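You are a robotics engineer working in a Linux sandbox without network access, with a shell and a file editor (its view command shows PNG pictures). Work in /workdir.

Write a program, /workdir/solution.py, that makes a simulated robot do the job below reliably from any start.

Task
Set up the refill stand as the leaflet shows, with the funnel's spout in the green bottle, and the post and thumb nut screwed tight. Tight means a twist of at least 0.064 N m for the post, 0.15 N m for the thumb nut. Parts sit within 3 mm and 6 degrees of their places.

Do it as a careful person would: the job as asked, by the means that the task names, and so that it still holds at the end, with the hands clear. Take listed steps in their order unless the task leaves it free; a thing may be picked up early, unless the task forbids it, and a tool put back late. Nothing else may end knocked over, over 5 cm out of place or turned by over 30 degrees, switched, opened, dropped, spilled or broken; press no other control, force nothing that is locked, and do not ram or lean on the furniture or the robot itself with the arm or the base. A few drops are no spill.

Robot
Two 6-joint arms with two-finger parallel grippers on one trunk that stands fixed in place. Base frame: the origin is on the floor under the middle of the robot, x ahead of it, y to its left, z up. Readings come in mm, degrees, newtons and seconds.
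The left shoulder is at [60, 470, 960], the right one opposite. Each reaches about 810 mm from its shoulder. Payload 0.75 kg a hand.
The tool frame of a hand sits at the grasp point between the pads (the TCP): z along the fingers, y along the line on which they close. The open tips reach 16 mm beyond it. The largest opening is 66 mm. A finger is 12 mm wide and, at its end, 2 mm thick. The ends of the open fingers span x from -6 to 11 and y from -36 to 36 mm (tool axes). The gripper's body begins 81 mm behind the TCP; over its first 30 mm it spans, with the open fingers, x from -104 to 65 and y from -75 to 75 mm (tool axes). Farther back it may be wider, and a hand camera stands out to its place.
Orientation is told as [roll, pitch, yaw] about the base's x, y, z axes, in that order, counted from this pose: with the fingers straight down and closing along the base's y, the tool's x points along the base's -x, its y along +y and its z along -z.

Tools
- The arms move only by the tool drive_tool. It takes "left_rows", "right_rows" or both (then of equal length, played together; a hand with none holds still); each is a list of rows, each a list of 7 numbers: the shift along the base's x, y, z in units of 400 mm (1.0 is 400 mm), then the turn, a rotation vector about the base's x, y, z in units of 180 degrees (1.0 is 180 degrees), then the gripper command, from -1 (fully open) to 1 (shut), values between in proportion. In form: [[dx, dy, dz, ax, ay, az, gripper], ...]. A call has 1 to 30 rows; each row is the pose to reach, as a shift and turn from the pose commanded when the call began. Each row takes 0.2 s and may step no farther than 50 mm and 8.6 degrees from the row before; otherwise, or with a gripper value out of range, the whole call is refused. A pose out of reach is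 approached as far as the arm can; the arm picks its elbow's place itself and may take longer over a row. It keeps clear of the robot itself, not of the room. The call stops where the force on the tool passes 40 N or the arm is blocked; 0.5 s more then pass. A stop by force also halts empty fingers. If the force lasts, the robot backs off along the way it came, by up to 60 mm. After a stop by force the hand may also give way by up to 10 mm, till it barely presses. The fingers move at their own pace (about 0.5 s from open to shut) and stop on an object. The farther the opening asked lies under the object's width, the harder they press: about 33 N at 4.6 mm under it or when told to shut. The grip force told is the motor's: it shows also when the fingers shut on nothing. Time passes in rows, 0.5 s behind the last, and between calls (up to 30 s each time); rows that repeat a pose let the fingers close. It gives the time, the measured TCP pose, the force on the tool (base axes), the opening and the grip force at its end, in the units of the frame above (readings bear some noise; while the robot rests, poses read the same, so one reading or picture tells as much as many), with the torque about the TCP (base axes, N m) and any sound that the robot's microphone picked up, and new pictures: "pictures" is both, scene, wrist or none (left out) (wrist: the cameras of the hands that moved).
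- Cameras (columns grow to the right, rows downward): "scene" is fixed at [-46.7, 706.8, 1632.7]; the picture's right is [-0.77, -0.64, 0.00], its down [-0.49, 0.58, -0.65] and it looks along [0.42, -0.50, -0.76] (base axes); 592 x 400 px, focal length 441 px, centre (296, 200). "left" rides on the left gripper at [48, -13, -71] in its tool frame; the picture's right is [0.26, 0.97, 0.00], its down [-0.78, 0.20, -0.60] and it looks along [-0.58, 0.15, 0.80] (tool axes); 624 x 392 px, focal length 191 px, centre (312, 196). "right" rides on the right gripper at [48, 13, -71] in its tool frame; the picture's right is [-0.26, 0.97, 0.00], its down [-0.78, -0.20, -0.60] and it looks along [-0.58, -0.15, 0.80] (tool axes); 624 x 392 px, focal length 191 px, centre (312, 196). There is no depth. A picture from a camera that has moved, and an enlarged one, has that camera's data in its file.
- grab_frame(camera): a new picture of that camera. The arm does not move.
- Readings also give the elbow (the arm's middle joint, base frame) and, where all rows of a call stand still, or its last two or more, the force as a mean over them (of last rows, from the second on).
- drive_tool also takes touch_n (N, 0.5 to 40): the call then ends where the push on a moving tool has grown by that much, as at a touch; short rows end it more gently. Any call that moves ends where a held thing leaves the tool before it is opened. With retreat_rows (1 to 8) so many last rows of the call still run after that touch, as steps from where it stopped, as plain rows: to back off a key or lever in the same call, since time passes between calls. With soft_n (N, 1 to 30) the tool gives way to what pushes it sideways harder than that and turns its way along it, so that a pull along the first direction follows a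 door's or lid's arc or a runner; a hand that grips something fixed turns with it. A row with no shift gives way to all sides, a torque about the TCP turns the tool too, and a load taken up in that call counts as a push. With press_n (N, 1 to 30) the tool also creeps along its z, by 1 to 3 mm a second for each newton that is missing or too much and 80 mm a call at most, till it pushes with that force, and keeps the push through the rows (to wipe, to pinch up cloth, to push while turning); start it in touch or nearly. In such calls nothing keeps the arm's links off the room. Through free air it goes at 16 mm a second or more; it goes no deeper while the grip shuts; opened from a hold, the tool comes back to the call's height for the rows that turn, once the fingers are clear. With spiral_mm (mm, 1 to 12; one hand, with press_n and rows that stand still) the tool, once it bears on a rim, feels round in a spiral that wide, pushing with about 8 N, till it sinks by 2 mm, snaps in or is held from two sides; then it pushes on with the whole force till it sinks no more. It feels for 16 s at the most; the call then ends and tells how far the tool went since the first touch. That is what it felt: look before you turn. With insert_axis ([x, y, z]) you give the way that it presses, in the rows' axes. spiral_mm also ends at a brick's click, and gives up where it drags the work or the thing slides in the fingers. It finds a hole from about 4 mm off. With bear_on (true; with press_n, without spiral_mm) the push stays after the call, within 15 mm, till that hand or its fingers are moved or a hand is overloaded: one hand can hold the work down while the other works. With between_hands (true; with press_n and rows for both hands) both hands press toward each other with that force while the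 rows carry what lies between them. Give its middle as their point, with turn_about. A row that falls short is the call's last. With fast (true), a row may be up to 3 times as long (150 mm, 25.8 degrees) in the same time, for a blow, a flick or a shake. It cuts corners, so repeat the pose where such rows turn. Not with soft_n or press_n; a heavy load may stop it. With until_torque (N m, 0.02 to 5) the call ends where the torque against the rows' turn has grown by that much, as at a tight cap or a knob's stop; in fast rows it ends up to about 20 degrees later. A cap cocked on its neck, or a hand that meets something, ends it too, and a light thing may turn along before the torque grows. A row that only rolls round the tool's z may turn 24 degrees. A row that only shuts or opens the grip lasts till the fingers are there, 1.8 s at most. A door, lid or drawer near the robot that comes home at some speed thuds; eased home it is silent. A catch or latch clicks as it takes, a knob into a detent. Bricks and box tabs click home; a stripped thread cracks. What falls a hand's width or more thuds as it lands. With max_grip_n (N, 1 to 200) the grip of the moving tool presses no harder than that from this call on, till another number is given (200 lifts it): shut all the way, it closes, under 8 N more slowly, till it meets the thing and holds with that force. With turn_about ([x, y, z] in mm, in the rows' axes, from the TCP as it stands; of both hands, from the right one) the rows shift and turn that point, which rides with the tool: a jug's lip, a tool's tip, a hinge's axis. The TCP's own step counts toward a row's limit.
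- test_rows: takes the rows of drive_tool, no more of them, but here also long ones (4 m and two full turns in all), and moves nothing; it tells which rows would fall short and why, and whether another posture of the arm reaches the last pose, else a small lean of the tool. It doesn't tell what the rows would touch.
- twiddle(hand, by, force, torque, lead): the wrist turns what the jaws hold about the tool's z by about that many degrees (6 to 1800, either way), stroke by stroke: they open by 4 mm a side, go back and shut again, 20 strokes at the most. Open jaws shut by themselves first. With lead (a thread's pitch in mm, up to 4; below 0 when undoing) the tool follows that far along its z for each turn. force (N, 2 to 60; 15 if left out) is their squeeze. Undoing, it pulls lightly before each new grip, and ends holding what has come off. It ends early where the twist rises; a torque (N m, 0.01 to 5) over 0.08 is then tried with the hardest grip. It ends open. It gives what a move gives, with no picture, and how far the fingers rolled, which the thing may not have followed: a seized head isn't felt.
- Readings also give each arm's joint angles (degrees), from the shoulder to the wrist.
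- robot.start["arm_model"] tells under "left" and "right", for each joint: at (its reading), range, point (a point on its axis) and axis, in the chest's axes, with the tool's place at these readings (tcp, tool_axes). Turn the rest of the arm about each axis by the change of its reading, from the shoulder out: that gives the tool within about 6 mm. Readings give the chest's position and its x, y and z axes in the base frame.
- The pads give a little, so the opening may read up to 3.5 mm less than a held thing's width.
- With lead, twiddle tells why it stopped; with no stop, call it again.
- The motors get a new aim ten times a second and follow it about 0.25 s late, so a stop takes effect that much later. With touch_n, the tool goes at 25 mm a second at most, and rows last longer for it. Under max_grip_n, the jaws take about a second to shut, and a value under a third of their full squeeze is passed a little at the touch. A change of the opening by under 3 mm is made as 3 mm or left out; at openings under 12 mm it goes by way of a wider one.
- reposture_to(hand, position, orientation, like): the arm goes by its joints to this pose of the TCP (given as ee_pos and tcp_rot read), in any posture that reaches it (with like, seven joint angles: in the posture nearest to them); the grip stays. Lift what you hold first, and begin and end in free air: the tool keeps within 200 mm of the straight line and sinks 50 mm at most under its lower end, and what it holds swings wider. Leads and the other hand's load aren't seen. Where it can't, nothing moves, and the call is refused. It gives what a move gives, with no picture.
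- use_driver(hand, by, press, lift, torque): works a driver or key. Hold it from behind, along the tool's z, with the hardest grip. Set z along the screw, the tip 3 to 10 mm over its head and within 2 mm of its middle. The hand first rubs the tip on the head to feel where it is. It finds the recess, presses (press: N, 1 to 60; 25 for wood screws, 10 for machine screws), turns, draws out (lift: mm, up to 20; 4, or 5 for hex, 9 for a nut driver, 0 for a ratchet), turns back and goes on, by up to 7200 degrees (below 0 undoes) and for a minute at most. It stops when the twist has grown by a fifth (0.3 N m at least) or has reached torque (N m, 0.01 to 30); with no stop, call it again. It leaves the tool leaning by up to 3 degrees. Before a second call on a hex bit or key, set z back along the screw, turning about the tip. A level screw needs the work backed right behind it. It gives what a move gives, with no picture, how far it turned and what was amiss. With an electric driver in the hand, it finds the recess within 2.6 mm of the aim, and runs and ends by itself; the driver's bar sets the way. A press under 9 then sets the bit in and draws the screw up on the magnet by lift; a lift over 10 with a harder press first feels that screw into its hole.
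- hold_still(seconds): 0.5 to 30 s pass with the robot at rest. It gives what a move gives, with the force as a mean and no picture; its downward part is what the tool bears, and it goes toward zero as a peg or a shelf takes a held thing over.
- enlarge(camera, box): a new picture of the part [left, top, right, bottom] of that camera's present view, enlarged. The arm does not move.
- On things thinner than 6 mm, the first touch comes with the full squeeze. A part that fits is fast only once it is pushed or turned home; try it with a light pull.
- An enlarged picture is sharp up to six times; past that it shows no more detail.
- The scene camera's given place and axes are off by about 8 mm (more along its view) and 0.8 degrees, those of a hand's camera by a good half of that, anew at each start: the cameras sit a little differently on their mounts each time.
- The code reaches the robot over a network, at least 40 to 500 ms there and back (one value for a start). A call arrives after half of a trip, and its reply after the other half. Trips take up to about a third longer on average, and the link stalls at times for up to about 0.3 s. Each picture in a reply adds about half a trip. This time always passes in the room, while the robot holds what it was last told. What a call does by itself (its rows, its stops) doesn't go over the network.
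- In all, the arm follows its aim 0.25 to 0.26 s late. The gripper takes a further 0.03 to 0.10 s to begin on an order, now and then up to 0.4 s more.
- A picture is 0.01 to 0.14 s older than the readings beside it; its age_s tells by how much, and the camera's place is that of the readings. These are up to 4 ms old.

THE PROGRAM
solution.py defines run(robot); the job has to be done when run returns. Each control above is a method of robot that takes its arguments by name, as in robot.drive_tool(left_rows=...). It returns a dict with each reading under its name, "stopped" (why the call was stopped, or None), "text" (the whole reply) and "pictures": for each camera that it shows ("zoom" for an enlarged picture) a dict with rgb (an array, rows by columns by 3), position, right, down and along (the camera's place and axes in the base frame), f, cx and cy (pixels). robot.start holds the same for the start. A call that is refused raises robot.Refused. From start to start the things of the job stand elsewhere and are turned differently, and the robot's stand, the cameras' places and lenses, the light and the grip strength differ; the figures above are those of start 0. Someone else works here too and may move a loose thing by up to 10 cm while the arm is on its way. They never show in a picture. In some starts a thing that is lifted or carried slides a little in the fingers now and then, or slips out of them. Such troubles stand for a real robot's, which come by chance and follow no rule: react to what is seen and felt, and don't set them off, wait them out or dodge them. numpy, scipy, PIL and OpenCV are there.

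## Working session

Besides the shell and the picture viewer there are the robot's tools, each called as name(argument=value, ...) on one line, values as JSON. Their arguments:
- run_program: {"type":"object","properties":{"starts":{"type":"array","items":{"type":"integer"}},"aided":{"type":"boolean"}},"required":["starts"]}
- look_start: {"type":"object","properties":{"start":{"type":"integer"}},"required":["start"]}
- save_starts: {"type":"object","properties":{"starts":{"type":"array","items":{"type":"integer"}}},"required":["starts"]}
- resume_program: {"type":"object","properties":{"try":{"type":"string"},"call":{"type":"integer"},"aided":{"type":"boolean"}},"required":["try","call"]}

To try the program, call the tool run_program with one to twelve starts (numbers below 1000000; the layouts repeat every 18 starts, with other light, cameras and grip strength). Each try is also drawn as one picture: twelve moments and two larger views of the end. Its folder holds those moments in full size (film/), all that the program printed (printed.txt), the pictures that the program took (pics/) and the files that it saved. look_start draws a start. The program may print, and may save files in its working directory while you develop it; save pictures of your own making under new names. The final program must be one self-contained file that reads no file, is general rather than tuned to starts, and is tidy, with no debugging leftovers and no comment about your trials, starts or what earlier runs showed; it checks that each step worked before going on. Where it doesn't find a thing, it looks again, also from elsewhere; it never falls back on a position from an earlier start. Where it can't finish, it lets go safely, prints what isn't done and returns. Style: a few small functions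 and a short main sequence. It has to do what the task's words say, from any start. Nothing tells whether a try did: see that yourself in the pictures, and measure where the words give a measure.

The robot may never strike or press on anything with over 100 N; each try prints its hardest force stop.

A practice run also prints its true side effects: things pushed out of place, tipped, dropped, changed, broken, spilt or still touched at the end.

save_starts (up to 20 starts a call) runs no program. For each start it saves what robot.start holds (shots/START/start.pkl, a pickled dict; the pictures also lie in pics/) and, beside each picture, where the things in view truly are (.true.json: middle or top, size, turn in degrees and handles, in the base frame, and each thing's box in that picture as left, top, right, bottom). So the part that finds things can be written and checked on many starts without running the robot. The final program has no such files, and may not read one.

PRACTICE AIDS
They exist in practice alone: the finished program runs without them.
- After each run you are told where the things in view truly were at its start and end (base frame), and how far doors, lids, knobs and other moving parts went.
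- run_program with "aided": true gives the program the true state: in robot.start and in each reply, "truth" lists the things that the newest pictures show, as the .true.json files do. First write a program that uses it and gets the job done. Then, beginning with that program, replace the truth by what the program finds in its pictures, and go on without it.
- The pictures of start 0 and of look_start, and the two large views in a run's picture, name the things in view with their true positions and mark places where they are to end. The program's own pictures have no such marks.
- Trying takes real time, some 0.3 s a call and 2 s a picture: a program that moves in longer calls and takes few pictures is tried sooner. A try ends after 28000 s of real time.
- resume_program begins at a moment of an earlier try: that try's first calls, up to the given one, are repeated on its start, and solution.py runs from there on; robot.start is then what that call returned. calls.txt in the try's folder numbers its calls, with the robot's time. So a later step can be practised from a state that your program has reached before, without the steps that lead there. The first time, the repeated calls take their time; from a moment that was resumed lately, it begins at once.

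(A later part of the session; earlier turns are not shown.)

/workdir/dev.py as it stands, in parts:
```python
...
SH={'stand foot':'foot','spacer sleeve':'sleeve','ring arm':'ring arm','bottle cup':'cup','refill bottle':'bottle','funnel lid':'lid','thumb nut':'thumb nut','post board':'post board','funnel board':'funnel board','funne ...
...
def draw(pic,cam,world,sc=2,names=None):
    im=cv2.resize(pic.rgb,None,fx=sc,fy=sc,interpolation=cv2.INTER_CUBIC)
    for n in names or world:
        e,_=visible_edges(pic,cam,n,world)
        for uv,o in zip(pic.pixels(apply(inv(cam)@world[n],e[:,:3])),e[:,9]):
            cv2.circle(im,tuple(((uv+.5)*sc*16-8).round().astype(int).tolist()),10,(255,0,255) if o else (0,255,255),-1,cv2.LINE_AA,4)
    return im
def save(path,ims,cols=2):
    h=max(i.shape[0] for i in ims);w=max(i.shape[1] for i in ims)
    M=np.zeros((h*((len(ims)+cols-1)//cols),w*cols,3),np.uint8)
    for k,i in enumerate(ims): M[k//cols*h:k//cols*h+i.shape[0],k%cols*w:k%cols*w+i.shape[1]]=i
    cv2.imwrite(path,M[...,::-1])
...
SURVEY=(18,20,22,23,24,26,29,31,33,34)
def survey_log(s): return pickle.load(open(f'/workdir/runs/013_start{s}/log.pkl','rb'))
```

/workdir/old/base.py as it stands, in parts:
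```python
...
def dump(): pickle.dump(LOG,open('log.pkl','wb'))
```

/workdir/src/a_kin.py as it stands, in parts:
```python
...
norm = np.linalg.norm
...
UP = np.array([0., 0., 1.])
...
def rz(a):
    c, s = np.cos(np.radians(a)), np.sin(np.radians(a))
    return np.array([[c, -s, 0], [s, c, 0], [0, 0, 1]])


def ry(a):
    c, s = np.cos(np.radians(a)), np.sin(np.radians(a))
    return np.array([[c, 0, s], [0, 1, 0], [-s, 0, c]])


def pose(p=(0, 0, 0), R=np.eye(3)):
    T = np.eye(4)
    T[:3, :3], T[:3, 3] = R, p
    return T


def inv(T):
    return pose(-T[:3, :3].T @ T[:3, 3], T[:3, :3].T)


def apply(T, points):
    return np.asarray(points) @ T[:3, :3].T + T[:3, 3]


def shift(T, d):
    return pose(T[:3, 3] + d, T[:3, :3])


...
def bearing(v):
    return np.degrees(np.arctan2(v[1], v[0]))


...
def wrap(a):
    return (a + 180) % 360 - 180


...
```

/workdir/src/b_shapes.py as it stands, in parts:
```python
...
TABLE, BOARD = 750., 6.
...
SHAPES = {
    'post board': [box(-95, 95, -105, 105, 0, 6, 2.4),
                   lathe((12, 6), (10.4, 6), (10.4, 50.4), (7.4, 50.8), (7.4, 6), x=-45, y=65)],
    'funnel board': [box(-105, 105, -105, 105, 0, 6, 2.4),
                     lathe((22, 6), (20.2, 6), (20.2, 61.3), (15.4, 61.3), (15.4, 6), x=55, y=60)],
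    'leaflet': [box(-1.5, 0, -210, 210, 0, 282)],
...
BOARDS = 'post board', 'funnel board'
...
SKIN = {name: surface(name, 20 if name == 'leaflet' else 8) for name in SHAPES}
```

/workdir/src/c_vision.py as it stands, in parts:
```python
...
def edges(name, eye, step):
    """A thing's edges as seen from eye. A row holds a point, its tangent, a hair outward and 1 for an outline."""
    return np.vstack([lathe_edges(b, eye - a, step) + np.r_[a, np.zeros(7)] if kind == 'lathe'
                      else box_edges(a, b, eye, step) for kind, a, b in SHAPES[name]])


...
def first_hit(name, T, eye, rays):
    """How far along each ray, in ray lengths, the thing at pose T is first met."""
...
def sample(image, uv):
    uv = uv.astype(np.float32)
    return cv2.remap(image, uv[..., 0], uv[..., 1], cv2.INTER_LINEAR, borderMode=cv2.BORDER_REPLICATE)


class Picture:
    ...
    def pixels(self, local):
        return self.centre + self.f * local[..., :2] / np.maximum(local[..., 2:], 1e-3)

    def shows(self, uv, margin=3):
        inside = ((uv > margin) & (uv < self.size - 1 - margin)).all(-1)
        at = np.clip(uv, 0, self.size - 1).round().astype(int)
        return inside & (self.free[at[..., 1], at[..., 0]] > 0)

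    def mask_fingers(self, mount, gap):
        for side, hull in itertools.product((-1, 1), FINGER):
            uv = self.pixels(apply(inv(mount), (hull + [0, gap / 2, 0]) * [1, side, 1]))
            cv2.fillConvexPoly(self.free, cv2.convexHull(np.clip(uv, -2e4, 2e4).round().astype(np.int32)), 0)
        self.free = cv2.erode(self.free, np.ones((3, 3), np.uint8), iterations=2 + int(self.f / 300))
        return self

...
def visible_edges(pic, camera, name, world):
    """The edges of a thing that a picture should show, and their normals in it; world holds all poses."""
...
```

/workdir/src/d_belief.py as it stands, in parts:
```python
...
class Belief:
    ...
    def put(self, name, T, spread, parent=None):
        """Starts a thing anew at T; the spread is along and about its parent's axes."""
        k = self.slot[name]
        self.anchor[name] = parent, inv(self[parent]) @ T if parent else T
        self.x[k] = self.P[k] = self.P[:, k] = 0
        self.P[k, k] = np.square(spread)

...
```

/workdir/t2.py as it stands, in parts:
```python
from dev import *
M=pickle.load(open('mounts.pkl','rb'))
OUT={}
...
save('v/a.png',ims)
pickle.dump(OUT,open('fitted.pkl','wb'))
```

View /workdir/v/a.png

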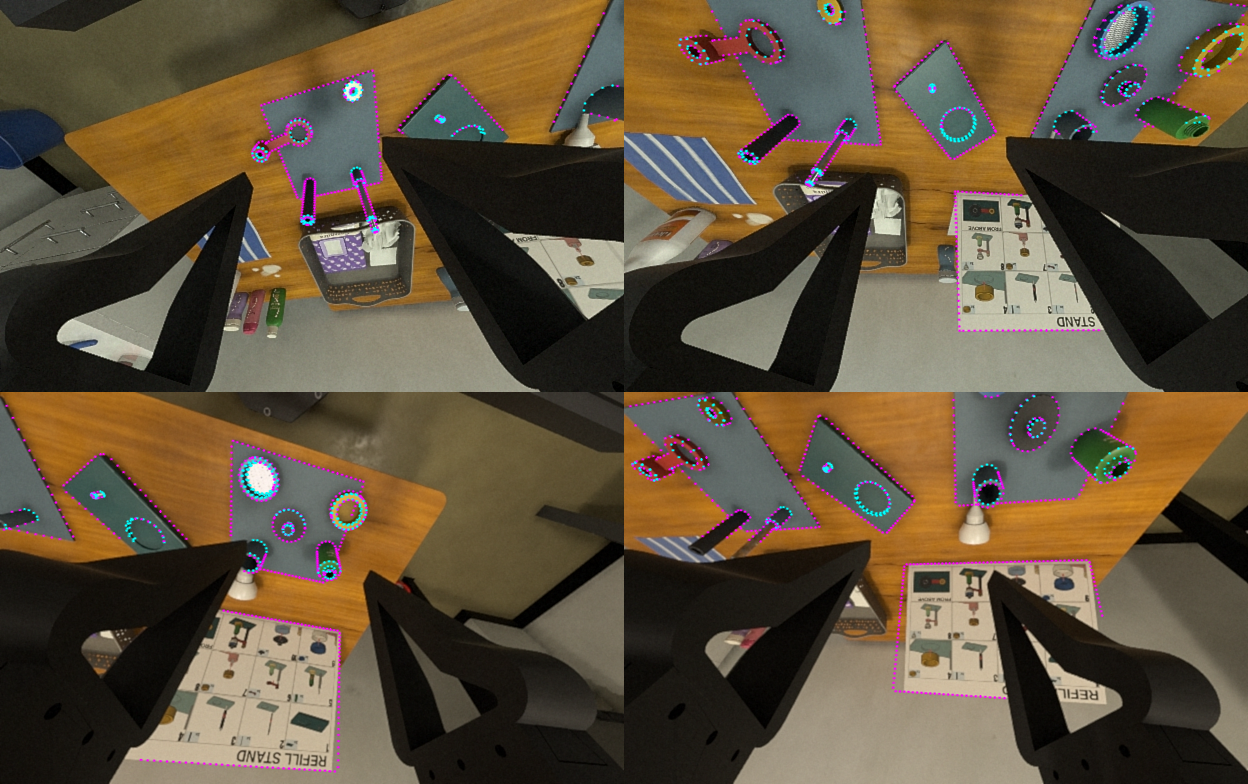

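```bash
cd /workdir && cat > t3.py <<'E'
from dev import *
M=pickle.load(open('mounts.pkl','rb'));F=pickle.load(open('fitted.pkl','rb'))
D={};rows=[]
for s in SURVEY:
    L=survey_log(s)
    for k,l in enumerate(L):
        side=l['side'];cam,W,sc=F[s,k]
        pic=Picture(l['shots'][0]).mask_fingers(M[s,side],l['gap'])
        v,u=np.mgrid[:392,:624]
        rays=np.c_[(np.c_[u.ravel(),v.ravel()]-pic.centre)/pic.f,np.ones(u.size)]@cam[:3,:3].T
        names=list(W)
        t=(750-cam[2,3])/rays[:,2];P=cam[:3,3]+rays*t[:,None]
        t[(t<0)|(P[:,0]<W['foot'][0,3]-60)|(P[:,0]>520)|(P[:,1]<-350)|(P[:,1]>250)]=1e6
        H=np.array([first_hit(n,W[n],cam[:3,3],rays) for n in names]+[t])
        lab=np.where(H.min(0)<1e5,H.argmin(0),-1).reshape(392,624)
        img=cv2.GaussianBlur(pic.rgb.astype(np.float32),(0,0),.8)
        for i,n in enumerate(names+['wood']):
            m=cv2.erode(((lab==i)&(pic.free>0)).astype(np.uint8),np.ones((3,3)))>0
            if m.sum()>30 and (n=='wood' or sc.get(n,0)>.5): D.setdefault(n,[]).append((s,k,img[m]))
pickle.dump(D,open('colours.pkl','wb'))
def lc(c):
    l=np.log(c+8);return np.c_[l[:,0]-l[:,1],l[:,2]-l[:,1],l.mean(1)]
for n,d in D.items():
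    med=np.array([np.median(lc(c),0) for _,_,c in d]);al=np.vstack([lc(c[np.random.choice(len(c),200)]) for _,_,c in d])
    print(f'{n:13s}',len(d),'med',np.median(med,0),'sd between',med.std(0),'p10',np.percentile(al,10,0),'p90',np.percentile(al,90,0))
import matplotlib;matplotlib.use('Agg');import matplotlib.pyplot as plt
f,ax=plt.subplots(1,2,figsize=(14,6.5))
for j,(n,d) in enumerate(D.items()):
    al=np.vstack([lc(c[np.random.choice(len(c),20)]) for _,_,c in d])
    col=plt.cm.tab20(j)
    ax[0].scatter(al[:,0],al[:,1],s=3,color=col,label=n);ax[1].scatter(al[:,0]-al[:,1],al[:,2],s=3,color=col)
ax[0].legend(markerscale=4);plt.tight_layout();plt.savefig('v/a.png',dpi=80)
E
python3 t3.py
```

```text
foot          52 med [-0.22 -0.07  4.54] sd between [0.06 0.03 0.12] p10 [-0.33 -0.11  4.31] p90 [-0.14 -0.03  4.74]
sleeve        34 med [ 0.02 -0.09  3.55] sd between [0.04 0.03 0.16] p10 [-0.08 -0.21  3.26] p90 [ 0.14 -0.02  4.02]
ring arm      23 med [ 0.76 -0.19  4.5 ] sd between [0.14 0.05 0.27] p10 [ 0.52 -0.3   3.7 ] p90 [ 0.95 -0.1   4.81]
funnel        19 med [ 0.02 -0.14  4.84] sd between [0.03 0.03 0.16] p10 [-0.02 -0.22  4.47] p90 [ 0.08 -0.09  5.11]
lid           28 med [-0.   -0.08  4.29] sd between [0.04 0.03 0.16] p10 [-0.05 -0.11  3.94] p90 [ 0.06 -0.01  4.5 ]
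post          31 med [ 0.06 -0.11  4.34] sd between [0.09 0.1  0.08] p10 [-0.09 -0.44  4.16] p90 [0.29 0.   4.8 ]
thumb nut     14 med [ 0.21 -0.98  4.69] sd between [0.1  0.29 0.54] p10 [ 0.   -1.16  3.81] p90 [ 0.3  -0.26  5.41]
post board    44 med [-0.11  0.    4.68] sd between [0.03 0.02 0.12] p10 [-0.16 -0.03  4.38] p90 [-0.08  0.04  4.83]
funnel board  51 med [-0.12 -0.01  4.7 ] sd between [0.04 0.03 0.12] p10 [-0.17 -0.05  4.22] p90 [-0.06  0.05  4.84]
wood          60 med [ 0.37 -0.87  4.54] sd between [0.04 0.08 0.09] p10 [ 0.29 -1.09  4.26] p90 [ 0.42 -0.61  4.71]
leaflet       42 med [ 0.04 -0.14  5.19] sd between [0.03 0.03 0.1 ] p10 [-0.06 -0.18  4.32] p90 [ 0.1  -0.09  5.29]
bottle        20 med [-0.47 -0.69  4.06] sd between [0.06 0.05 0.16] p10 [-0.59 -0.86  3.69] p90 [-0.23 -0.45  4.58]
strainer      11 med [-0.12  0.12  4.69] sd between [0.16 0.14 0.45] p10 [-0.45 -0.08  3.64] p90 [0.03 0.37 5.39]
cup           14 med [ 0.2  -0.81  4.88] sd between [0.03 0.14 0.36] p10 [ 0.16 -1.56  3.81] p90 [ 0.3  -0.67  5.06]Traceback (most recent call last):
  File "/workdir/t3.py", line 26, in <module>
    import matplotlib;matplotlib.use('Agg');import matplotlib.pyplot as plt
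    ^^^^^^^^^^^^^^^^^
ModuleNotFoundError: No module named 'matplotlib'
```

```bash
cd /workdir && cat > src/f_find.py <<'E'
# ---------------------------------------------------------------- finding the things

# Mean and spread of log(red / green), log(blue / green) and log(brightness).
TINTS = {'wood': (.37, -.85, 4.5, .055, .2, .3), 'board': (-.11, 0, 4.6, .03, .03, .25),
         'teal': (-.23, -.07, 4.5, .06, .04, .3), 'black': (.02, -.09, 3.5, .08, .08, .3),
         'grey': (0, -.08, 4.25, .04, .04, .22), 'white': (.03, -.14, 4.95, .04, .05, .3),
         'glare': (0, -.03, 5.5, .05, .15, .12), 'red': (.74, -.19, 4.4, .2, .1, .45),
         'yellow': (.19, -.9, 4.8, .055, .35, .5), 'green': (-.45, -.67, 4.1, .15, .17, .4),
         'blue': (-.35, .3, 4.2, .15, .15, .5)}
LOOKS = {'post board': ['board'], 'funnel board': ['board'], 'leaflet': ['white', 'glare'], 'foot': ['teal'],
         'post': ['grey', 'white', 'glare'], 'sleeve': ['black'], 'cup': ['yellow'], 'bottle': ['green'],
         'ring arm': ['red'], 'thumb nut': ['yellow', 'glare'], 'funnel': ['white'], 'strainer': ['blue'],
         'lid': ['grey']}
TILTS = {'leaflet': [20], 'post': [0, 90], 'sleeve': [0, 90], 'bottle': [0, 90], 'funnel': [0, 70]}
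GROUND = np.mgrid[170:700:4, -600:460:4].transpose(1, 2, 0).astype(float)


def tint_shares(pic):
    """For each tint, how likely each pixel is to have it. The boards' colour tells the camera's cast."""
    r, g, b = np.log(cv2.GaussianBlur(pic.rgb.astype(np.float32), (0, 0), 0.9) + 8).transpose(2, 0, 1)
    x, table = np.dstack([r - g, b - g, (r + g + b) / 3]), np.array(list(TINTS.values()), np.float32)
    for width in (2.5, 1.5, 1.):
        miss = x[::3, ::3].reshape(-1, 3) - table[1, :3]
        w = np.exp(-0.5 * ((miss / table[1, 3:] / width) ** 2).sum(1))
        x -= w @ miss / (w.sum() + 60)
    like = np.array([np.exp(-0.5 * (((x - t[:3]) / t[3:]) ** 2).sum(2)) for t in table])
    return dict(zip(TINTS, like / (like.sum(0) + 0.02) * pic.free))


def edge_tensor(pic, blur):
    soft = cv2.GaussianBlur(pic.soft, (0, 0), blur)
    gv, gu = np.gradient(3 * soft - 2 * soft.mean(2, keepdims=True), axis=(0, 1))
    across, skew = (gu * gu - gv * gv).mean(2), 2 * (gu * gv).mean(2)
    size = np.hypot(across, skew) + 1e-6
    return np.dstack([across, skew]) * (np.minimum(np.sqrt(size) * blur / 6, 1) / size * pic.free)[..., None]


def floor_at(belief, xy):
    """The height of the table or of the board at a place."""
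    boards = [(apply(inv(belief[b]), [*xy, TABLE]), SHAPES[b][0][1][1]) for b in BOARDS if b in belief]
    return TABLE + BOARD * any((np.abs(p[:2]) < half[:2]).all() for p, half in boards)


def postures(name):
    """The ways in which a thing may be turned while it rests."""
    if name in BOARDS:
        return [rz(yaw) for yaw in range(-120, -59, 5)]
    if name == 'leaflet':
        return [rz(yaw) @ ry(20) for yaw in range(-30, 31, 4)]
    return [rz(yaw) @ ry(tilt) for tilt in TILTS.get(name, [0])
            for yaw in (range(0, 360, 10) if tilt % 180 or name in ('foot', 'ring arm') else [0])]


def guesses(belief, side, pic, name):
    """Poses at which the picture shows the thing's colour and edges, the likeliest first."""
    camera, skin = belief.camera(side)[0], SKIN[name]
    to_camera, like = inv(camera), sum(pic.shares[t] for t in LOOKS[name]).astype(np.float32)
    skin = skin[::len(skin) // 60 + 1]
    size, world = np.ptp(skin, axis=0), {n: T for n, T in belief.world().items() if n != name}
    coarse = size.max() > 180
    tensor, spots = edge_tensor(pic, 2.5 if coarse else 1.3), []
    for R in postures(name):
        body = (skin - skin.mean(0)) @ R.T
        height = TABLE + 3 - (skin @ R.T)[:, 2].min() + (skin @ R.T)[:, 2].mean()
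        ...
E
cat > t4.py <<'E'
from dev import *
M=pickle.load(open('mounts.pkl','rb'))
COL={'wood':(150,90,30),'board':(110,130,170),'teal':(0,200,170),'black':(60,0,90),'grey':(130,130,130),'white':(230,230,200),'glare':(255,255,255),'red':(255,0,0),'yellow':(255,255,0),'green':(0,255,0),'blue':(0,0,255)}
ims=[]
for s,k in ((18,0),(20,2),(23,3),(26,0),(26,3),(29,3),(31,5),(33,3),(34,2)):
    l=survey_log(s)[k];pic=Picture(l['shots'][0]).mask_fingers(M[s,l['side']],l['gap'])
    t=time.time();S=tint_shares(pic);print(time.time()-t)
    im=sum(S[n][...,None]*COL[n] for n in S).clip(0,255).astype(np.uint8)
    ims+=[np.vstack([pic.rgb[:200,60:560],im[:200,60:560]])]
save('v/a.png',ims,3)
E
python3 t4.py
```

```text
0.1258864402770996
0.10577034950256348
0.10269594192504883
0.08935093879699707
0.0926671028137207
0.09324526786804199
0.0901639461517334
0.09159517288208008
0.09203004837036133
```

View /workdir/v/a.png

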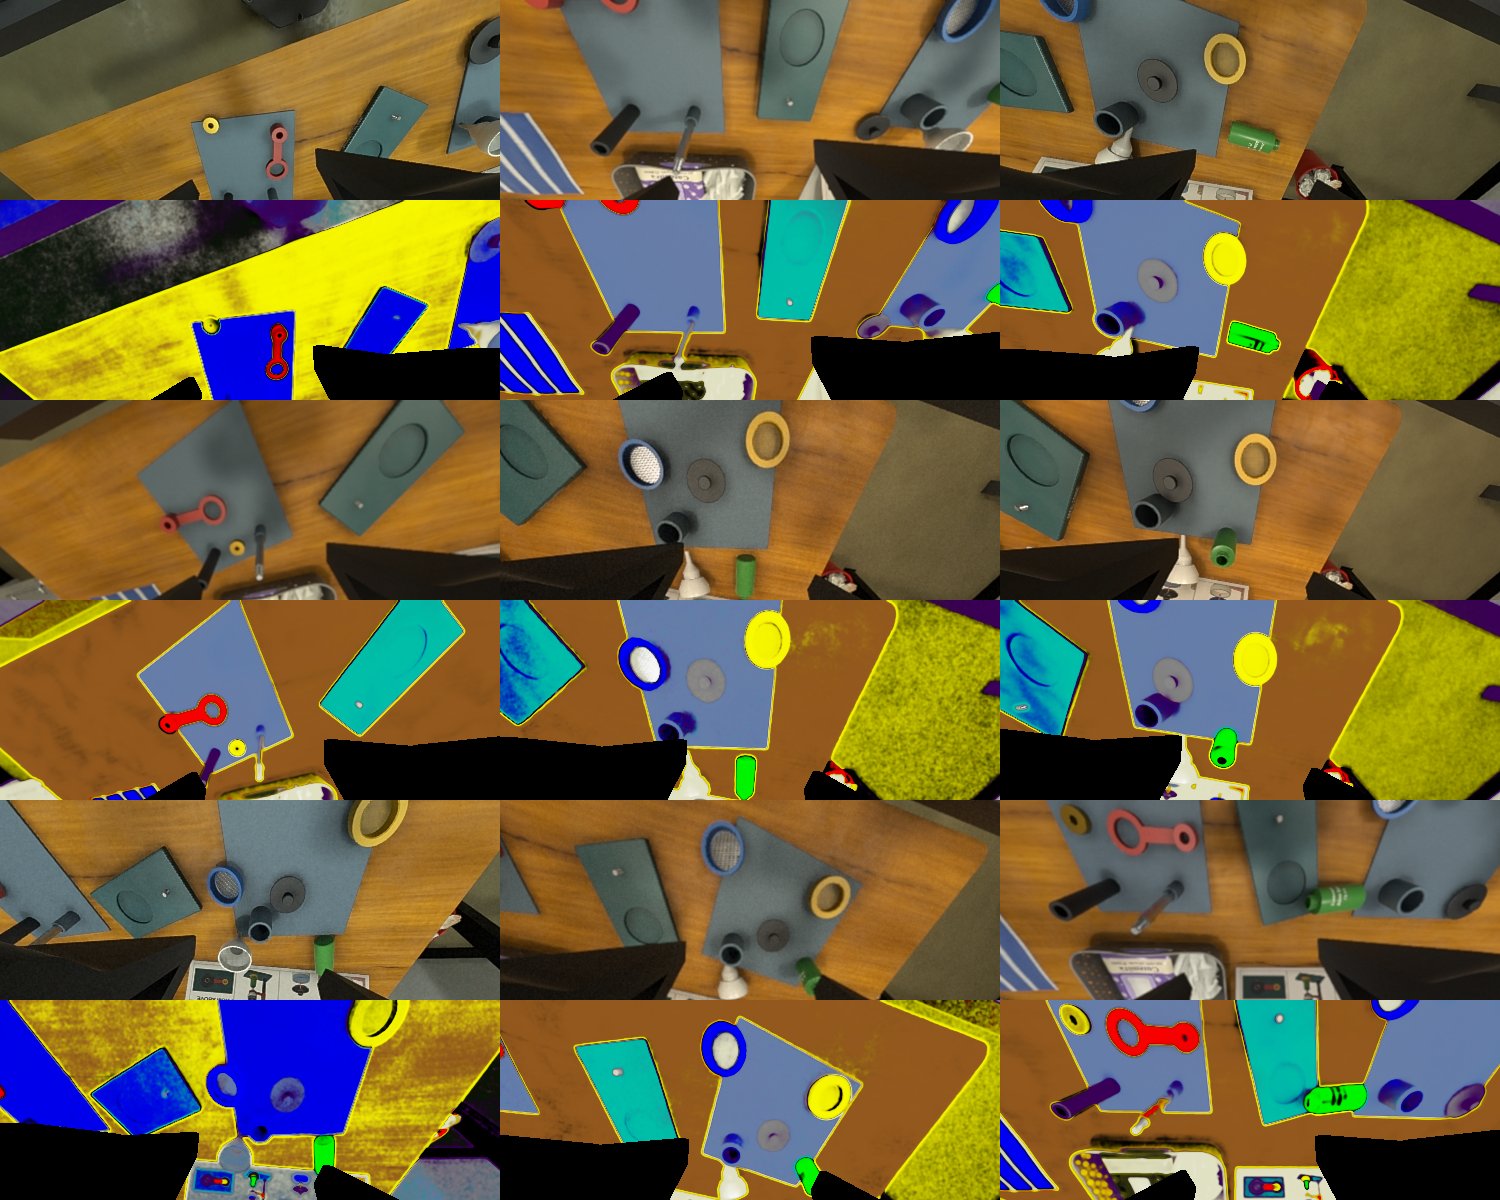

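```bash
cd /workdir && cat > t5.py <<'E'
from dev import *
F=pickle.load(open('fitted.pkl','rb'))
ims=[]
for s in SURVEY:
    for k in (3,):
        l=survey_log(s)[k];cam,W,sc=F[s,k];pic=Picture(l['shots'][0])
        if 'cup' in W:
            u,v=pic.pixels(apply(inv(cam),W['cup'][:3,3]+[0,0,12]))
            ims.append(cv2.resize(cv2.getRectSubPix(pic.rgb,(80,80),(float(u),float(v))),None,fx=3,fy=3,interpolation=cv2.INTER_CUBIC))
save('v/a.png',ims,5)
E
python3 t5.py; ls runs/007_start12/pics | head -50 | tr '\n' ' '
```

```text
000_left.json 000_left.png 000_right.json 000_right.png 000_scene.json 000_scene.png 010_left.json 010_left.png 011_zoom.json 011_zoom.png 012_zoom.json 012_zoom.png 013_zoom.json 013_zoom.png 014_zoom.json 014_zoom.png 015_zoom.json 015_zoom.png 016_zoom.json 016_zoom.png 019_left.json 019_left.png 020_zoom.json 020_zoom.png 021_zoom.json 021_zoom.png 022_zoom.json 022_zoom.png 023_zoom.json 023_zoom.png 024_zoom.json 024_zoom.png 025_zoom.json 025_zoom.png 029_left.json 029_left.png 030_zoom.json 030_zoom.png 031_zoom.json 031_zoom.png 032_zoom.json 032_zoom.png 033_zoom.json 033_zoom.png 034_zoom.json 034_zoom.png 035_zoom.json 035_zoom.png 038_left.json 038_left.png 
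```

View /workdir/v/a.png

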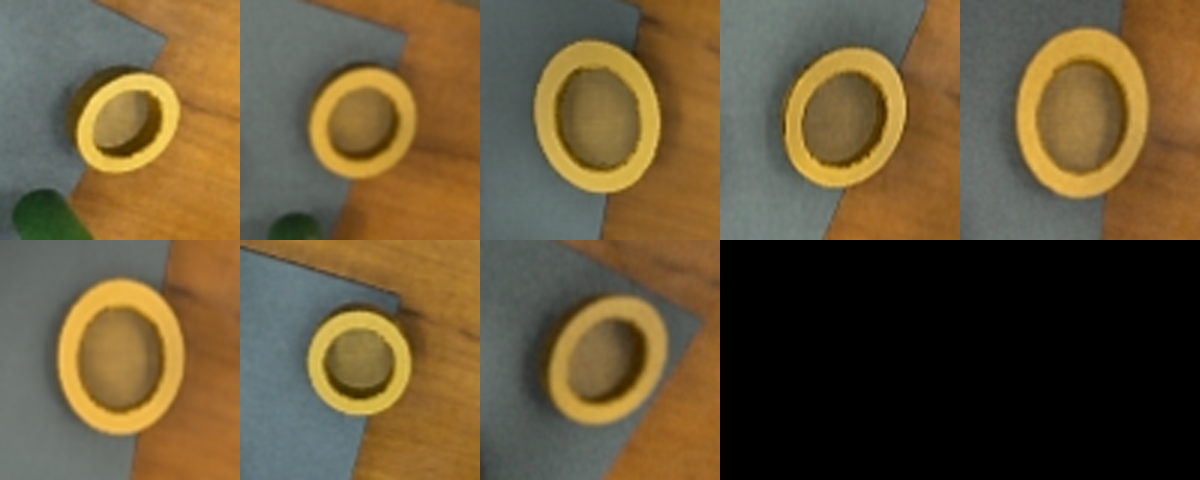

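```bash
cd /workdir && python3 - <<'E'
from dev import *
fs=sorted(glob.glob('runs/007_start12/pics/*zoom.png'))
ims=[]
for f in fs:
    im=cv2.imread(f)[...,::-1];h,w=im.shape[:2]
    c=im[h//3:2*h//3,w//3:2*w//3].reshape(-1,3).astype(float)
    y=((c[:,0]>1.05*c[:,1])&(c[:,0]<1.35*c[:,1])&(c[:,2]<.65*c[:,1])).mean()
    if y>.45: print(f,im.shape,y);ims.append(cv2.resize(im,(int(w*300/h),300)))
save('v/a.png',ims[:8],4)
E
```

```text
runs/007_start12/pics/011_zoom.png (392, 624, 3) 0.6641955372871403
runs/007_start12/pics/020_zoom.png (392, 624, 3) 0.6777745155607751
runs/007_start12/pics/030_zoom.png (392, 624, 3) 0.7161993540810335
runs/007_start12/pics/039_zoom.png (392, 624, 3) 0.6014753376394598
runs/007_start12/pics/049_zoom.png (392, 624, 3) 0.7253009395184967
runs/007_start12/pics/058_zoom.png (392, 624, 3) 0.6889679976512038
runs/007_start12/pics/104_zoom.png (392, 624, 3) 0.6107604227833235
```

View /workdir/v/a.png

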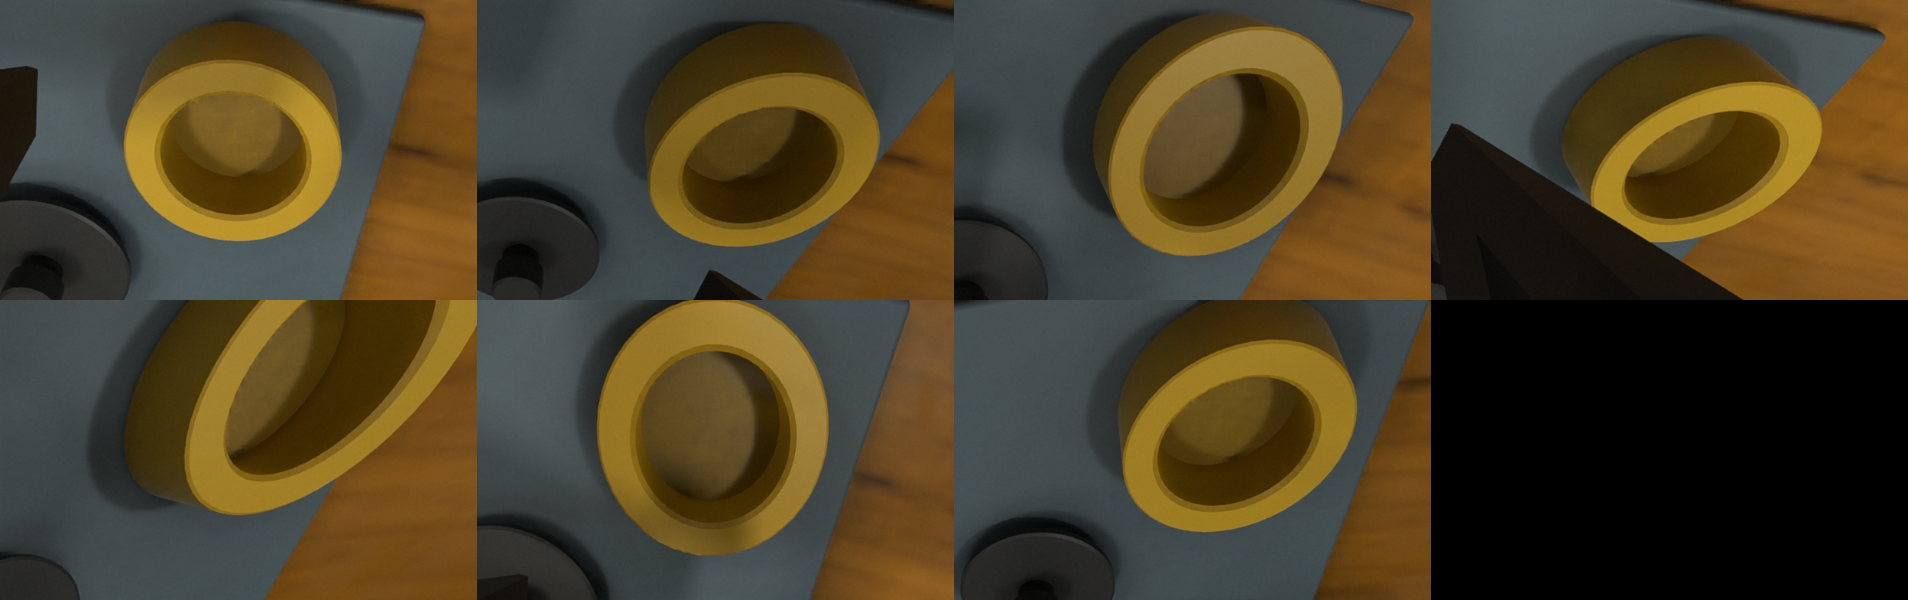

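```bash
cd /workdir && cat > src/f_find.py <<'E'
# ---------------------------------------------------------------- finding the things

# Mean and spread of log(red / green), log(blue / green) and log(brightness).
TINTS = {'wood': (.37, -.85, 4.5, .055, .2, .3), 'board': (-.11, 0, 4.6, .03, .03, .25),
         'teal': (-.23, -.07, 4.5, .06, .04, .3), 'black': (.02, -.09, 3.5, .08, .08, .3),
         'grey': (0, -.08, 4.25, .04, .04, .22), 'white': (.03, -.14, 4.95, .04, .05, .3),
         'glare': (0, -.03, 5.5, .05, .15, .12), 'red': (.74, -.19, 4.4, .2, .1, .45),
         'yellow': (.19, -.9, 4.8, .055, .35, .5), 'green': (-.45, -.67, 4.1, .15, .17, .4),
         'blue': (-.4, .35, 4.2, .12, .12, .5)}
LOOKS = {'post board': ['board'], 'funnel board': ['board'], 'leaflet': ['white', 'glare'], 'foot': ['teal'],
         'post': ['grey', 'white', 'glare', 'black'], 'sleeve': ['black'], 'cup': ['yellow'], 'bottle': ['green'],
         'ring arm': ['red'], 'thumb nut': ['yellow', 'glare'], 'funnel': ['white', 'glare'], 'strainer': ['blue'],
         'lid': ['grey']}
TILTS = {'leaflet': [20], 'post': [0, 90], 'sleeve': [0, 90], 'bottle': [0, 90], 'funnel': [0, 70]}
YAWS = {'leaflet': range(-30, 31, 4), 'foot': range(0, 360, 6), 'ring arm': range(0, 360, 8),
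        **{board: range(-120, -59, 4) for board in BOARDS}}


def floor_at(belief, places):
    """The height of the table or of a board under each place."""
    height = np.full(np.shape(places)[:-1], TABLE)
    for board in filter(belief.__contains__, BOARDS):
        height[(np.abs(apply(inv(belief[board]), places)) < SHAPES[board][0][1][1])[..., :2].all(-1)] += BOARD
    return height


def grid(x, y, step):
    return np.mgrid[x[0]:x[1] + 0.1:step, y[0]:y[1] + 0.1:step, 0:1].reshape(3, -1).T


class Search:
    """Looks for things in a wide picture by their colours and edges."""

    def __init__(self, belief, side, pic):
        self.belief, self.side, self.pic = belief, side, pic
        r, g, b = np.log(cv2.GaussianBlur(pic.rgb.astype(np.float32), (0, 0), 0.9) + 8).transpose(2, 0, 1)
        x, tints = np.dstack([r - g, b - g, (r + g + b) / 3]), np.array(list(TINTS.values()), np.float32)
        top = self.read(x, grid((250, 500), (-450, 350), 6) + TABLE * UP)
        for width in (2, 1.5, 1):
            miss = top[:, None] - tints[:2, :3]
            w = np.exp(-0.5 * ((miss / tints[:2, 3:] / width) ** 2).sum(2))[..., None] / tints[:2, 3:] ** 2
            cast = (w * miss).sum((0, 1)) / (w.sum((0, 1)) + 10 / tints[1, 3:] ** 2)
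            x, top = x - cast, top - cast
        like = np.array([np.exp(-0.5 * (((x - t[:3]) / t[3:]) ** 2).sum(2)) for t in tints])
        self.shares = dict(zip(TINTS, like / (like.sum(0) + 0.02)))

    def read(self, image, points, unseen=0):
        uv = self.pic.pixels(apply(inv(self.camera), points))
        values = np.concatenate([sample(image, part[None])[0] for part in
                                 np.array_split(uv.reshape(-1, 2), uv.size // 60000 + 1)])
        values[~self.pic.shows(uv.reshape(-1, 2))] = unseen
        return values.reshape(uv.shape[:-1] + image.shape[2:])

    def edge_field(self, blur):
        """Each pixel's edge strength, from 0 to 1, times the cosine and sine of twice its direction."""
        soft = cv2.GaussianBlur(self.pic.soft, (0, 0), blur)
        gv, gu = np.gradient(3 * soft - 2 * soft.mean(2, keepdims=True), axis=(0, 1))
        field = np.dstack([(gu * gu - gv * gv).mean(2), 2 * (gu * gv).mean(2)])
        size = norm(field, axis=2, keepdims=True) + 1e-6
        return field / size * np.minimum(np.sqrt(size) * blur / 7, 1)

    def guesses(self, name, region):
        """Poses at which the picture shows the thing's colour and edges, the likeliest first."""
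        self.camera = self.belief.camera(self.side)[0]
        skin, size = SKIN[name][np.linspace(0, len(SKIN[name]) - 1, 50).astype(int)], np.ptp(SKIN[name], axis=0).max()
        step, like = 3 + size / 30, sum(self.shares[t] for t in LOOKS[name])
        like = like * (1 - 0.7 * cv2.blur(like, (int(size * 2),) * 2))
        field, smooth = self.edge_field(1 + size / 130), cv2.dilate(like, np.ones((5, 5)))
        ground, coarse, out = grid(*region, step), [], []
        ground[:, 2] = TABLE if name in BOARDS else floor_at(self.belief, ground)
        for tilt in TILTS.get(name, [0]):
            low = (SKIN[name] @ ry(tilt).T)[:, 2].min()
            places = ground + UP * ((skin.mean(0) @ ry(tilt).T)[2] - low)
            places = places[self.read(smooth, places, 1. * (size > 150)) > 0.2 * (name not in ('ring arm', 'strainer'))]
            yaws = YAWS.get(name, range(0, 360, 12) if tilt else [0])
            for R in (rz(yaw) @ ry(tilt) for yaw in yaws if len(places)):
                colour = self.read(like, places[:, None] + (skin - skin.mean(0)) @ R.T, 0.15).mean(1)
                for _ in range(2 if len(yaws) > 1 else 6):
                    k = colour.argmax()
                    coarse.append((colour[k], pose(places[k] - R @ skin.mean(0), R)))
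                    colour[norm(places - places[k], axis=1) < 25] = 0
        world = {n: T for n, T in self.belief.world().items() if n != name}
        shifts = grid((-3 * step, 3 * step), (-3 * step, 3 * step), step / 2)[:, None]
        for _, T in sorted(coarse, key=lambda c: -c[0])[:30]:
            e, normal = visible_edges(self.pic, self.camera, name, {name: T})
            if len(e) > 10:
                twice = np.c_[normal[:, 0] ** 2 - normal[:, 1] ** 2, 2 * normal.prod(1)] * (0.5 + 0.5 * e[:, 9:])
                match = (self.read(field, apply(T, e[:, :3]) + shifts) * twice).sum((1, 2)) / (norm(twice, axis=1).sum() + 5)
                colour = self.read(like, apply(T, skin) + shifts, 0.15).mean(1)
                k = (match + 0.7 * colour).argmax()
                out.append((match[k] + 0.7 * colour[k], match[k], colour[k], shift(T, shifts[k, 0])))
        return sorted(out, key=lambda c: -c[0])
E
sed -i 's/self.belief, self.side, self.pic = belief, side, pic/self.belief, self.side, self.pic, self.camera = belief, side, pic, belief.camera(side)[0]/' src/f_find.py
cat > t4.py <<'E'
from dev import *
M=pickle.load(open('mounts.pkl','rb'));F=pickle.load(open('fitted.pkl','rb'))
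class FB(Belief):
    def camera(self,side): return self.cam,None
R={}
for s in SURVEY:
  L=survey_log(s);TR={SH[t['name']]:t for l in L for t in l['truth'] if t['name'] in SH and 'size' in t}
  for k in (0,2,3,5):
    l=L[k];pic=Picture(l['shots'][0]).mask_fingers(M[s,l['side']],l['gap'])
    B=FB();B.cam,W,sc=F[s,k]
    for b in BOARDS: B.put(b,W[b],np.ones(6))
    S=Search(B,l['side'],pic)
    for n in SHAPES:
        if n not in TR: continue
        if k<3 and n in('cup','bottle','funnel','strainer','lid','funnel board','leaflet'):continue
        if k>=3 and n in('post','sleeve','ring arm','thumb nut','post board'):continue
        t=time.time();G=S.guesses(n,((200,680),(-560,-100 if n=='post board' else 420)) if n!='funnel board' else ((200,680),(-50,420)));t=time.time()-t
        c=np.array(TR[n]['centre']);mid=(SKIN[n].max(0)+SKIN[n].min(0))/2
        vis=pic.shows(pic.pixels(apply(inv(B.cam),apply(W[n],SKIN[n]) if n in W else c+np.random.randn(50,3)*[15,15,3]))).mean()
        if n=='leaflet': c=apply(W[n],mid)
        ok=[norm(apply(g[3],mid)-c)<15+15*(n=='leaflet') and (n not in ('foot','ring arm') or abs(wrap(bearing(g[3][:,0])-TR[n]['yaw']))<20) for g in G]
        good=next((g[:3] for g,o in zip(G,ok) if o),(0,0,0));bad=next((g[:3] for g,o in zip(G,ok) if not o and norm(apply(g[3],mid)-c)>25),(0,0,0))
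        R.setdefault(n,[]).append((s,k,vis,ok[:1]==[True],*good,*bad,t))
for n,r in R.items():
    r=np.array(r,float);v=r[r[:,2]>.8]
    print(f'{n:13s} visible {len(v)} top1 {int(v[:,3].sum())} good min',v[:,4:7].min(0),'med',np.median(v[:,4:7],0),'bad max',r[:,7:10].max(0),'t',r[:,10].mean().round(2),'fails',v[v[:,3]==0,:2].astype(int).tolist())
E
python3 t4.py
```

```text
post board    visible 14 top1 14 good min [1.02 0.62 0.57] med [1.16 0.74 0.6 ] bad max [0.78 0.45 0.68] t 0.27 fails []
foot          visible 27 top1 27 good min [0.99 0.6  0.55] med [1.24 0.72 0.74] bad max [0.81 0.45 0.66] t 1.33 fails []
post          visible 18 top1 0 good min [0. 0. 0.] med [0. 0. 0.] bad max [1.14 0.71 0.79] t 0.84 fails [[18, 0], [18, 2], [20, 2], [22, 0], [22, 2], [23, 0], [23, 2], [24, 0], [24, 2], [26, 0], [26, 2], [29, 0], [29, 2], [31, 0], [31, 2], [33, 0], [33, 2], [34, 2]]
sleeve        visible 17 top1 13 good min [1.03 0.64 0.52] med [1.19 0.77 0.58] bad max [1.28 0.76 0.81] t 0.22 fails [[18, 0], [23, 2], [26, 2], [31, 0]]
ring arm      visible 14 top1 14 good min [1.15 0.73 0.54] med [1.3  0.78 0.73] bad max [0.68 0.41 0.49] t 1.48 fails []
thumb nut     visible 15 top1 10 good min [0. 0. 0.] med [1.18 0.8  0.49] bad max [0.82 0.54 0.7 ] t 0.08 fails [[18, 2], [22, 0], [26, 2], [29, 2], [31, 0]]
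funnel board  visible 11 top1 11 good min [0.87 0.54 0.46] med [1.06 0.67 0.54] bad max [0.91 0.5  0.64] t 0.27 fails []
leaflet       visible 2 top1 0 good min [0. 0. 0.] med [0.51 0.28 0.32] bad max [1.1  0.67 0.81] t 0.28 fails [[18, 3], [20, 3]]
cup           visible 10 top1 10 good min [1.37 0.88 0.7 ] med [1.42 0.9  0.75] bad max [0.6  0.44 0.54] t 0.07 fails []
bottle        visible 18 top1 17 good min [1.04 0.46 0.6 ] med [1.2  0.74 0.7 ] bad max [1.21 0.67 0.77] t 0.17 fails [[34, 3]]
funnel        visible 14 top1 3 good min [0. 0. 0.] med [0.77 0.33 0.62] bad max [1.14 0.67 0.8 ] t 0.46 fails [[20, 3], [20, 5], [22, 5], [23, 3], [23, 5], [24, 5], [26, 3], [29, 5], [31, 5], [33, 3], [33, 5]]
strainer      visible 7 top1 7 good min [0.87 0.56 0.16] med [1.21 0.89 0.44] bad max [0.83 0.66 0.32] t 0.13 fails []
lid           visible 11 top1 11 good min [0.79 0.45 0.42] med [1.04 0.58 0.65] bad max [0.75 0.55 0.4 ] t 0.07 fails []
```

```bash
cd /workdir && python3 - <<'E'
s=open('src/f_find.py').read()
a=s.index("    def guesses(self")
s=s[:a]+'''    def places(self, name, tilt, region, like, step):
        """Where on the table, and not hidden, the thing's middle may be for the colour seen there."""
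        places, eye = grid(*region, step), self.camera[:3, 3]
        places[:, 2] = TABLE if name in BOARDS else floor_at(self.belief, places)
        top = cv2.blur(self.shares['wood'] + self.shares['board'] + self.shares['teal'], (61, 61))
        places = places[self.read(top, places, 1) > 0.2]
        body = SKIN[name] @ ry(tilt).T
        places[:, 2] += body[:, 2].mean() - body[:, 2].min()
        if name not in YAWS:
            places = places[self.read(cv2.dilate(like, np.ones((7, 7))), places) > 0.2]
        if 'leaflet' in self.belief and name != 'leaflet':
            places = places[first_hit('leaflet', self.belief['leaflet'], eye, places - eye) > 1.03]
        return places

    def guesses(self, name, region):
        """Poses at which the picture shows the thing's colour and edges, the likeliest first."""
        self.camera = self.belief.camera(self.side)[0]
        skin, size = SKIN[name][np.linspace(0, len(SKIN[name]) - 1, 50).astype(int)], np.ptp(SKIN[name], axis=0).max()
        step, like = 3 + size / 30, sum(self.shares[t] for t in LOOKS[name])
        like = like * (1 - 0.7 * cv2.blur(like, (int(size * 2),) * 2))
        field, middle, coarse, out = self.edge_field(1 + size / 130), SKIN[name].mean(0), [], []
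        for tilt in TILTS.get(name, [0]):
            places, yaws, found = self.places(name, tilt, region, like, step), YAWS.get(name, range(0, 360, 12) if tilt else [0]), []
            for R in (rz(yaw) @ ry(tilt) for yaw in yaws if len(places)):
                if name in YAWS and size < 180:
                    near = places[self.read(like, places + R @ (skin[0] - middle)) + self.read(like, places) > 0.2]
                else:
                    near = places
                colour = self.read(like, near[:, None] + (skin - middle) @ R.T, 0.15).mean(1)
                for _ in range((2 if len(yaws) > 1 else 12) * (len(near) > 0)):
                    k = colour.argmax()
                    found.append((colour[k], pose(near[k] - R @ middle, R)))
                    colour[norm(near - near[k], axis=1) < 25] = 0
            coarse += sorted(found, key=lambda c: -c[0])[:30]
        shifts = grid((-3 * step, 3 * step), (-3 * step, 3 * step), step / 2)[:, None]
        for _, T in coarse:
            e, normal = visible_edges(self.pic, self.camera, name, {name: T})
            if len(e) > 10:
                twice = np.c_[normal[:, 0] ** 2 - normal[:, 1] ** 2, 2 * normal.prod(1)] * (0.5 + 0.5 * e[:, 9:])
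                match = (self.read(field, apply(T, e[:, :3]) + shifts) * twice).sum((1, 2)) / (norm(twice, axis=1).sum() + 8)
                colour = self.read(like, apply(T, skin) + shifts, 0.15).mean(1)
                k = (match + 0.7 * colour).argmax()
                out.append((match[k] + 0.7 * colour[k], match[k], colour[k], shift(T, shifts[k, 0])))
        return sorted(out, key=lambda c: -c[0])
'''
s=s.replace("        uv = self.pic.pixels(apply(inv(self.camera), points))\n","        uv = self.pic.pixels(apply(inv(self.camera), points))\n        if not uv.size:\n            return np.zeros(uv.shape[:-1] + image.shape[2:])\n")
open('src/f_find.py','w').write(s)
s=open('t4.py').read()
s=s.replace("for b in BOARDS: B.put(b,W[b],np.ones(6))","for b in BOARDS+('leaflet',): B.put(b,W[b],np.ones(6))")
s=s.replace("        R.setdefault","        if ok and not ok[0] and (vis>.8 or n=='leaflet' and k==5) and n!='post': ims.append(draw(pic,B.cam,{n:G[0][3]},1)[:(392 if n=='leaflet' else 260)]);cv2.putText(ims[-1],f'{n} {s} {k} {G[0][1]:.2f} {G[0][2]:.2f} {good[1]:.2f} {good[2]:.2f}',(5,20),0,.7,(255,255,255),2)\n        R.setdefault").replace("R={}","R={};ims=[]")
s+="save('v/a.png',[cv2.resize(i,None,fx=.8,fy=.8) for i in ims[:12]],3)\n"
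open('t4.py','w').write(s)
E
python3 t4.py
```

```text
post board    visible 14 top1 14 good min [1.   0.59 0.57] med [1.14 0.72 0.61] bad max [0.74 0.37 0.67] t 0.37 fails []
foot          visible 27 top1 27 good min [0.96 0.57 0.55] med [1.22 0.7  0.75] bad max [0.8  0.45 0.66] t 0.38 fails []
post          visible 18 top1 0 good min [0. 0. 0.] med [0. 0. 0.] bad max [1.11 0.74 0.79] t 0.32 fails [[18, 0], [18, 2], [20, 2], [22, 0], [22, 2], [23, 0], [23, 2], [24, 0], [24, 2], [26, 0], [26, 2], [29, 0], [29, 2], [31, 0], [31, 2], [33, 0], [33, 2], [34, 2]]
sleeve        visible 17 top1 13 good min [1.01 0.62 0.52] med [1.15 0.73 0.58] bad max [1.23 0.69 0.81] t 0.26 fails [[18, 0], [23, 2], [26, 2], [31, 0]]
ring arm      visible 14 top1 14 good min [1.13 0.69 0.6 ] med [1.28 0.77 0.72] bad max [1.04 0.73 0.49] t 0.26 fails []
thumb nut     visible 15 top1 12 good min [0. 0. 0.] med [1.11 0.76 0.49] bad max [0.79 0.5  0.7 ] t 0.1 fails [[26, 2], [29, 2], [31, 0]]
funnel board  visible 11 top1 11 good min [0.85 0.51 0.47] med [1.05 0.65 0.54] bad max [0.89 0.48 0.59] t 0.34 fails []
leaflet       visible 2 top1 0 good min [0.71 0.23 0.64] med [0.86 0.39 0.67] bad max [1.02 0.66 0.79] t 0.31 fails [[18, 3], [20, 3]]
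cup           visible 10 top1 10 good min [1.34 0.84 0.71] med [1.39 0.86 0.75] bad max [0.62 0.48 0.54] t 0.09 fails []
bottle        visible 18 top1 17 good min [1.01 0.44 0.6 ] med [1.16 0.69 0.7 ] bad max [1.19 0.64 0.78] t 0.21 fails [[34, 3]]
funnel        visible 14 top1 5 good min [0. 0. 0.] med [0.9  0.43 0.64] bad max [1.11 0.65 0.79] t 0.37 fails [[20, 3], [22, 5], [23, 3], [23, 5], [26, 3], [26, 5], [29, 5], [31, 5], [33, 3]]
strainer      visible 7 top1 7 good min [0.78 0.54 0.15] med [1.01 0.8  0.44] bad max [0.79 0.6  0.32] t 0.08 fails []
lid           visible 11 top1 11 good min [0.77 0.42 0.43] med [1.01 0.55 0.65] bad max [0.72 0.58 0.34] t 0.09 fails []
```

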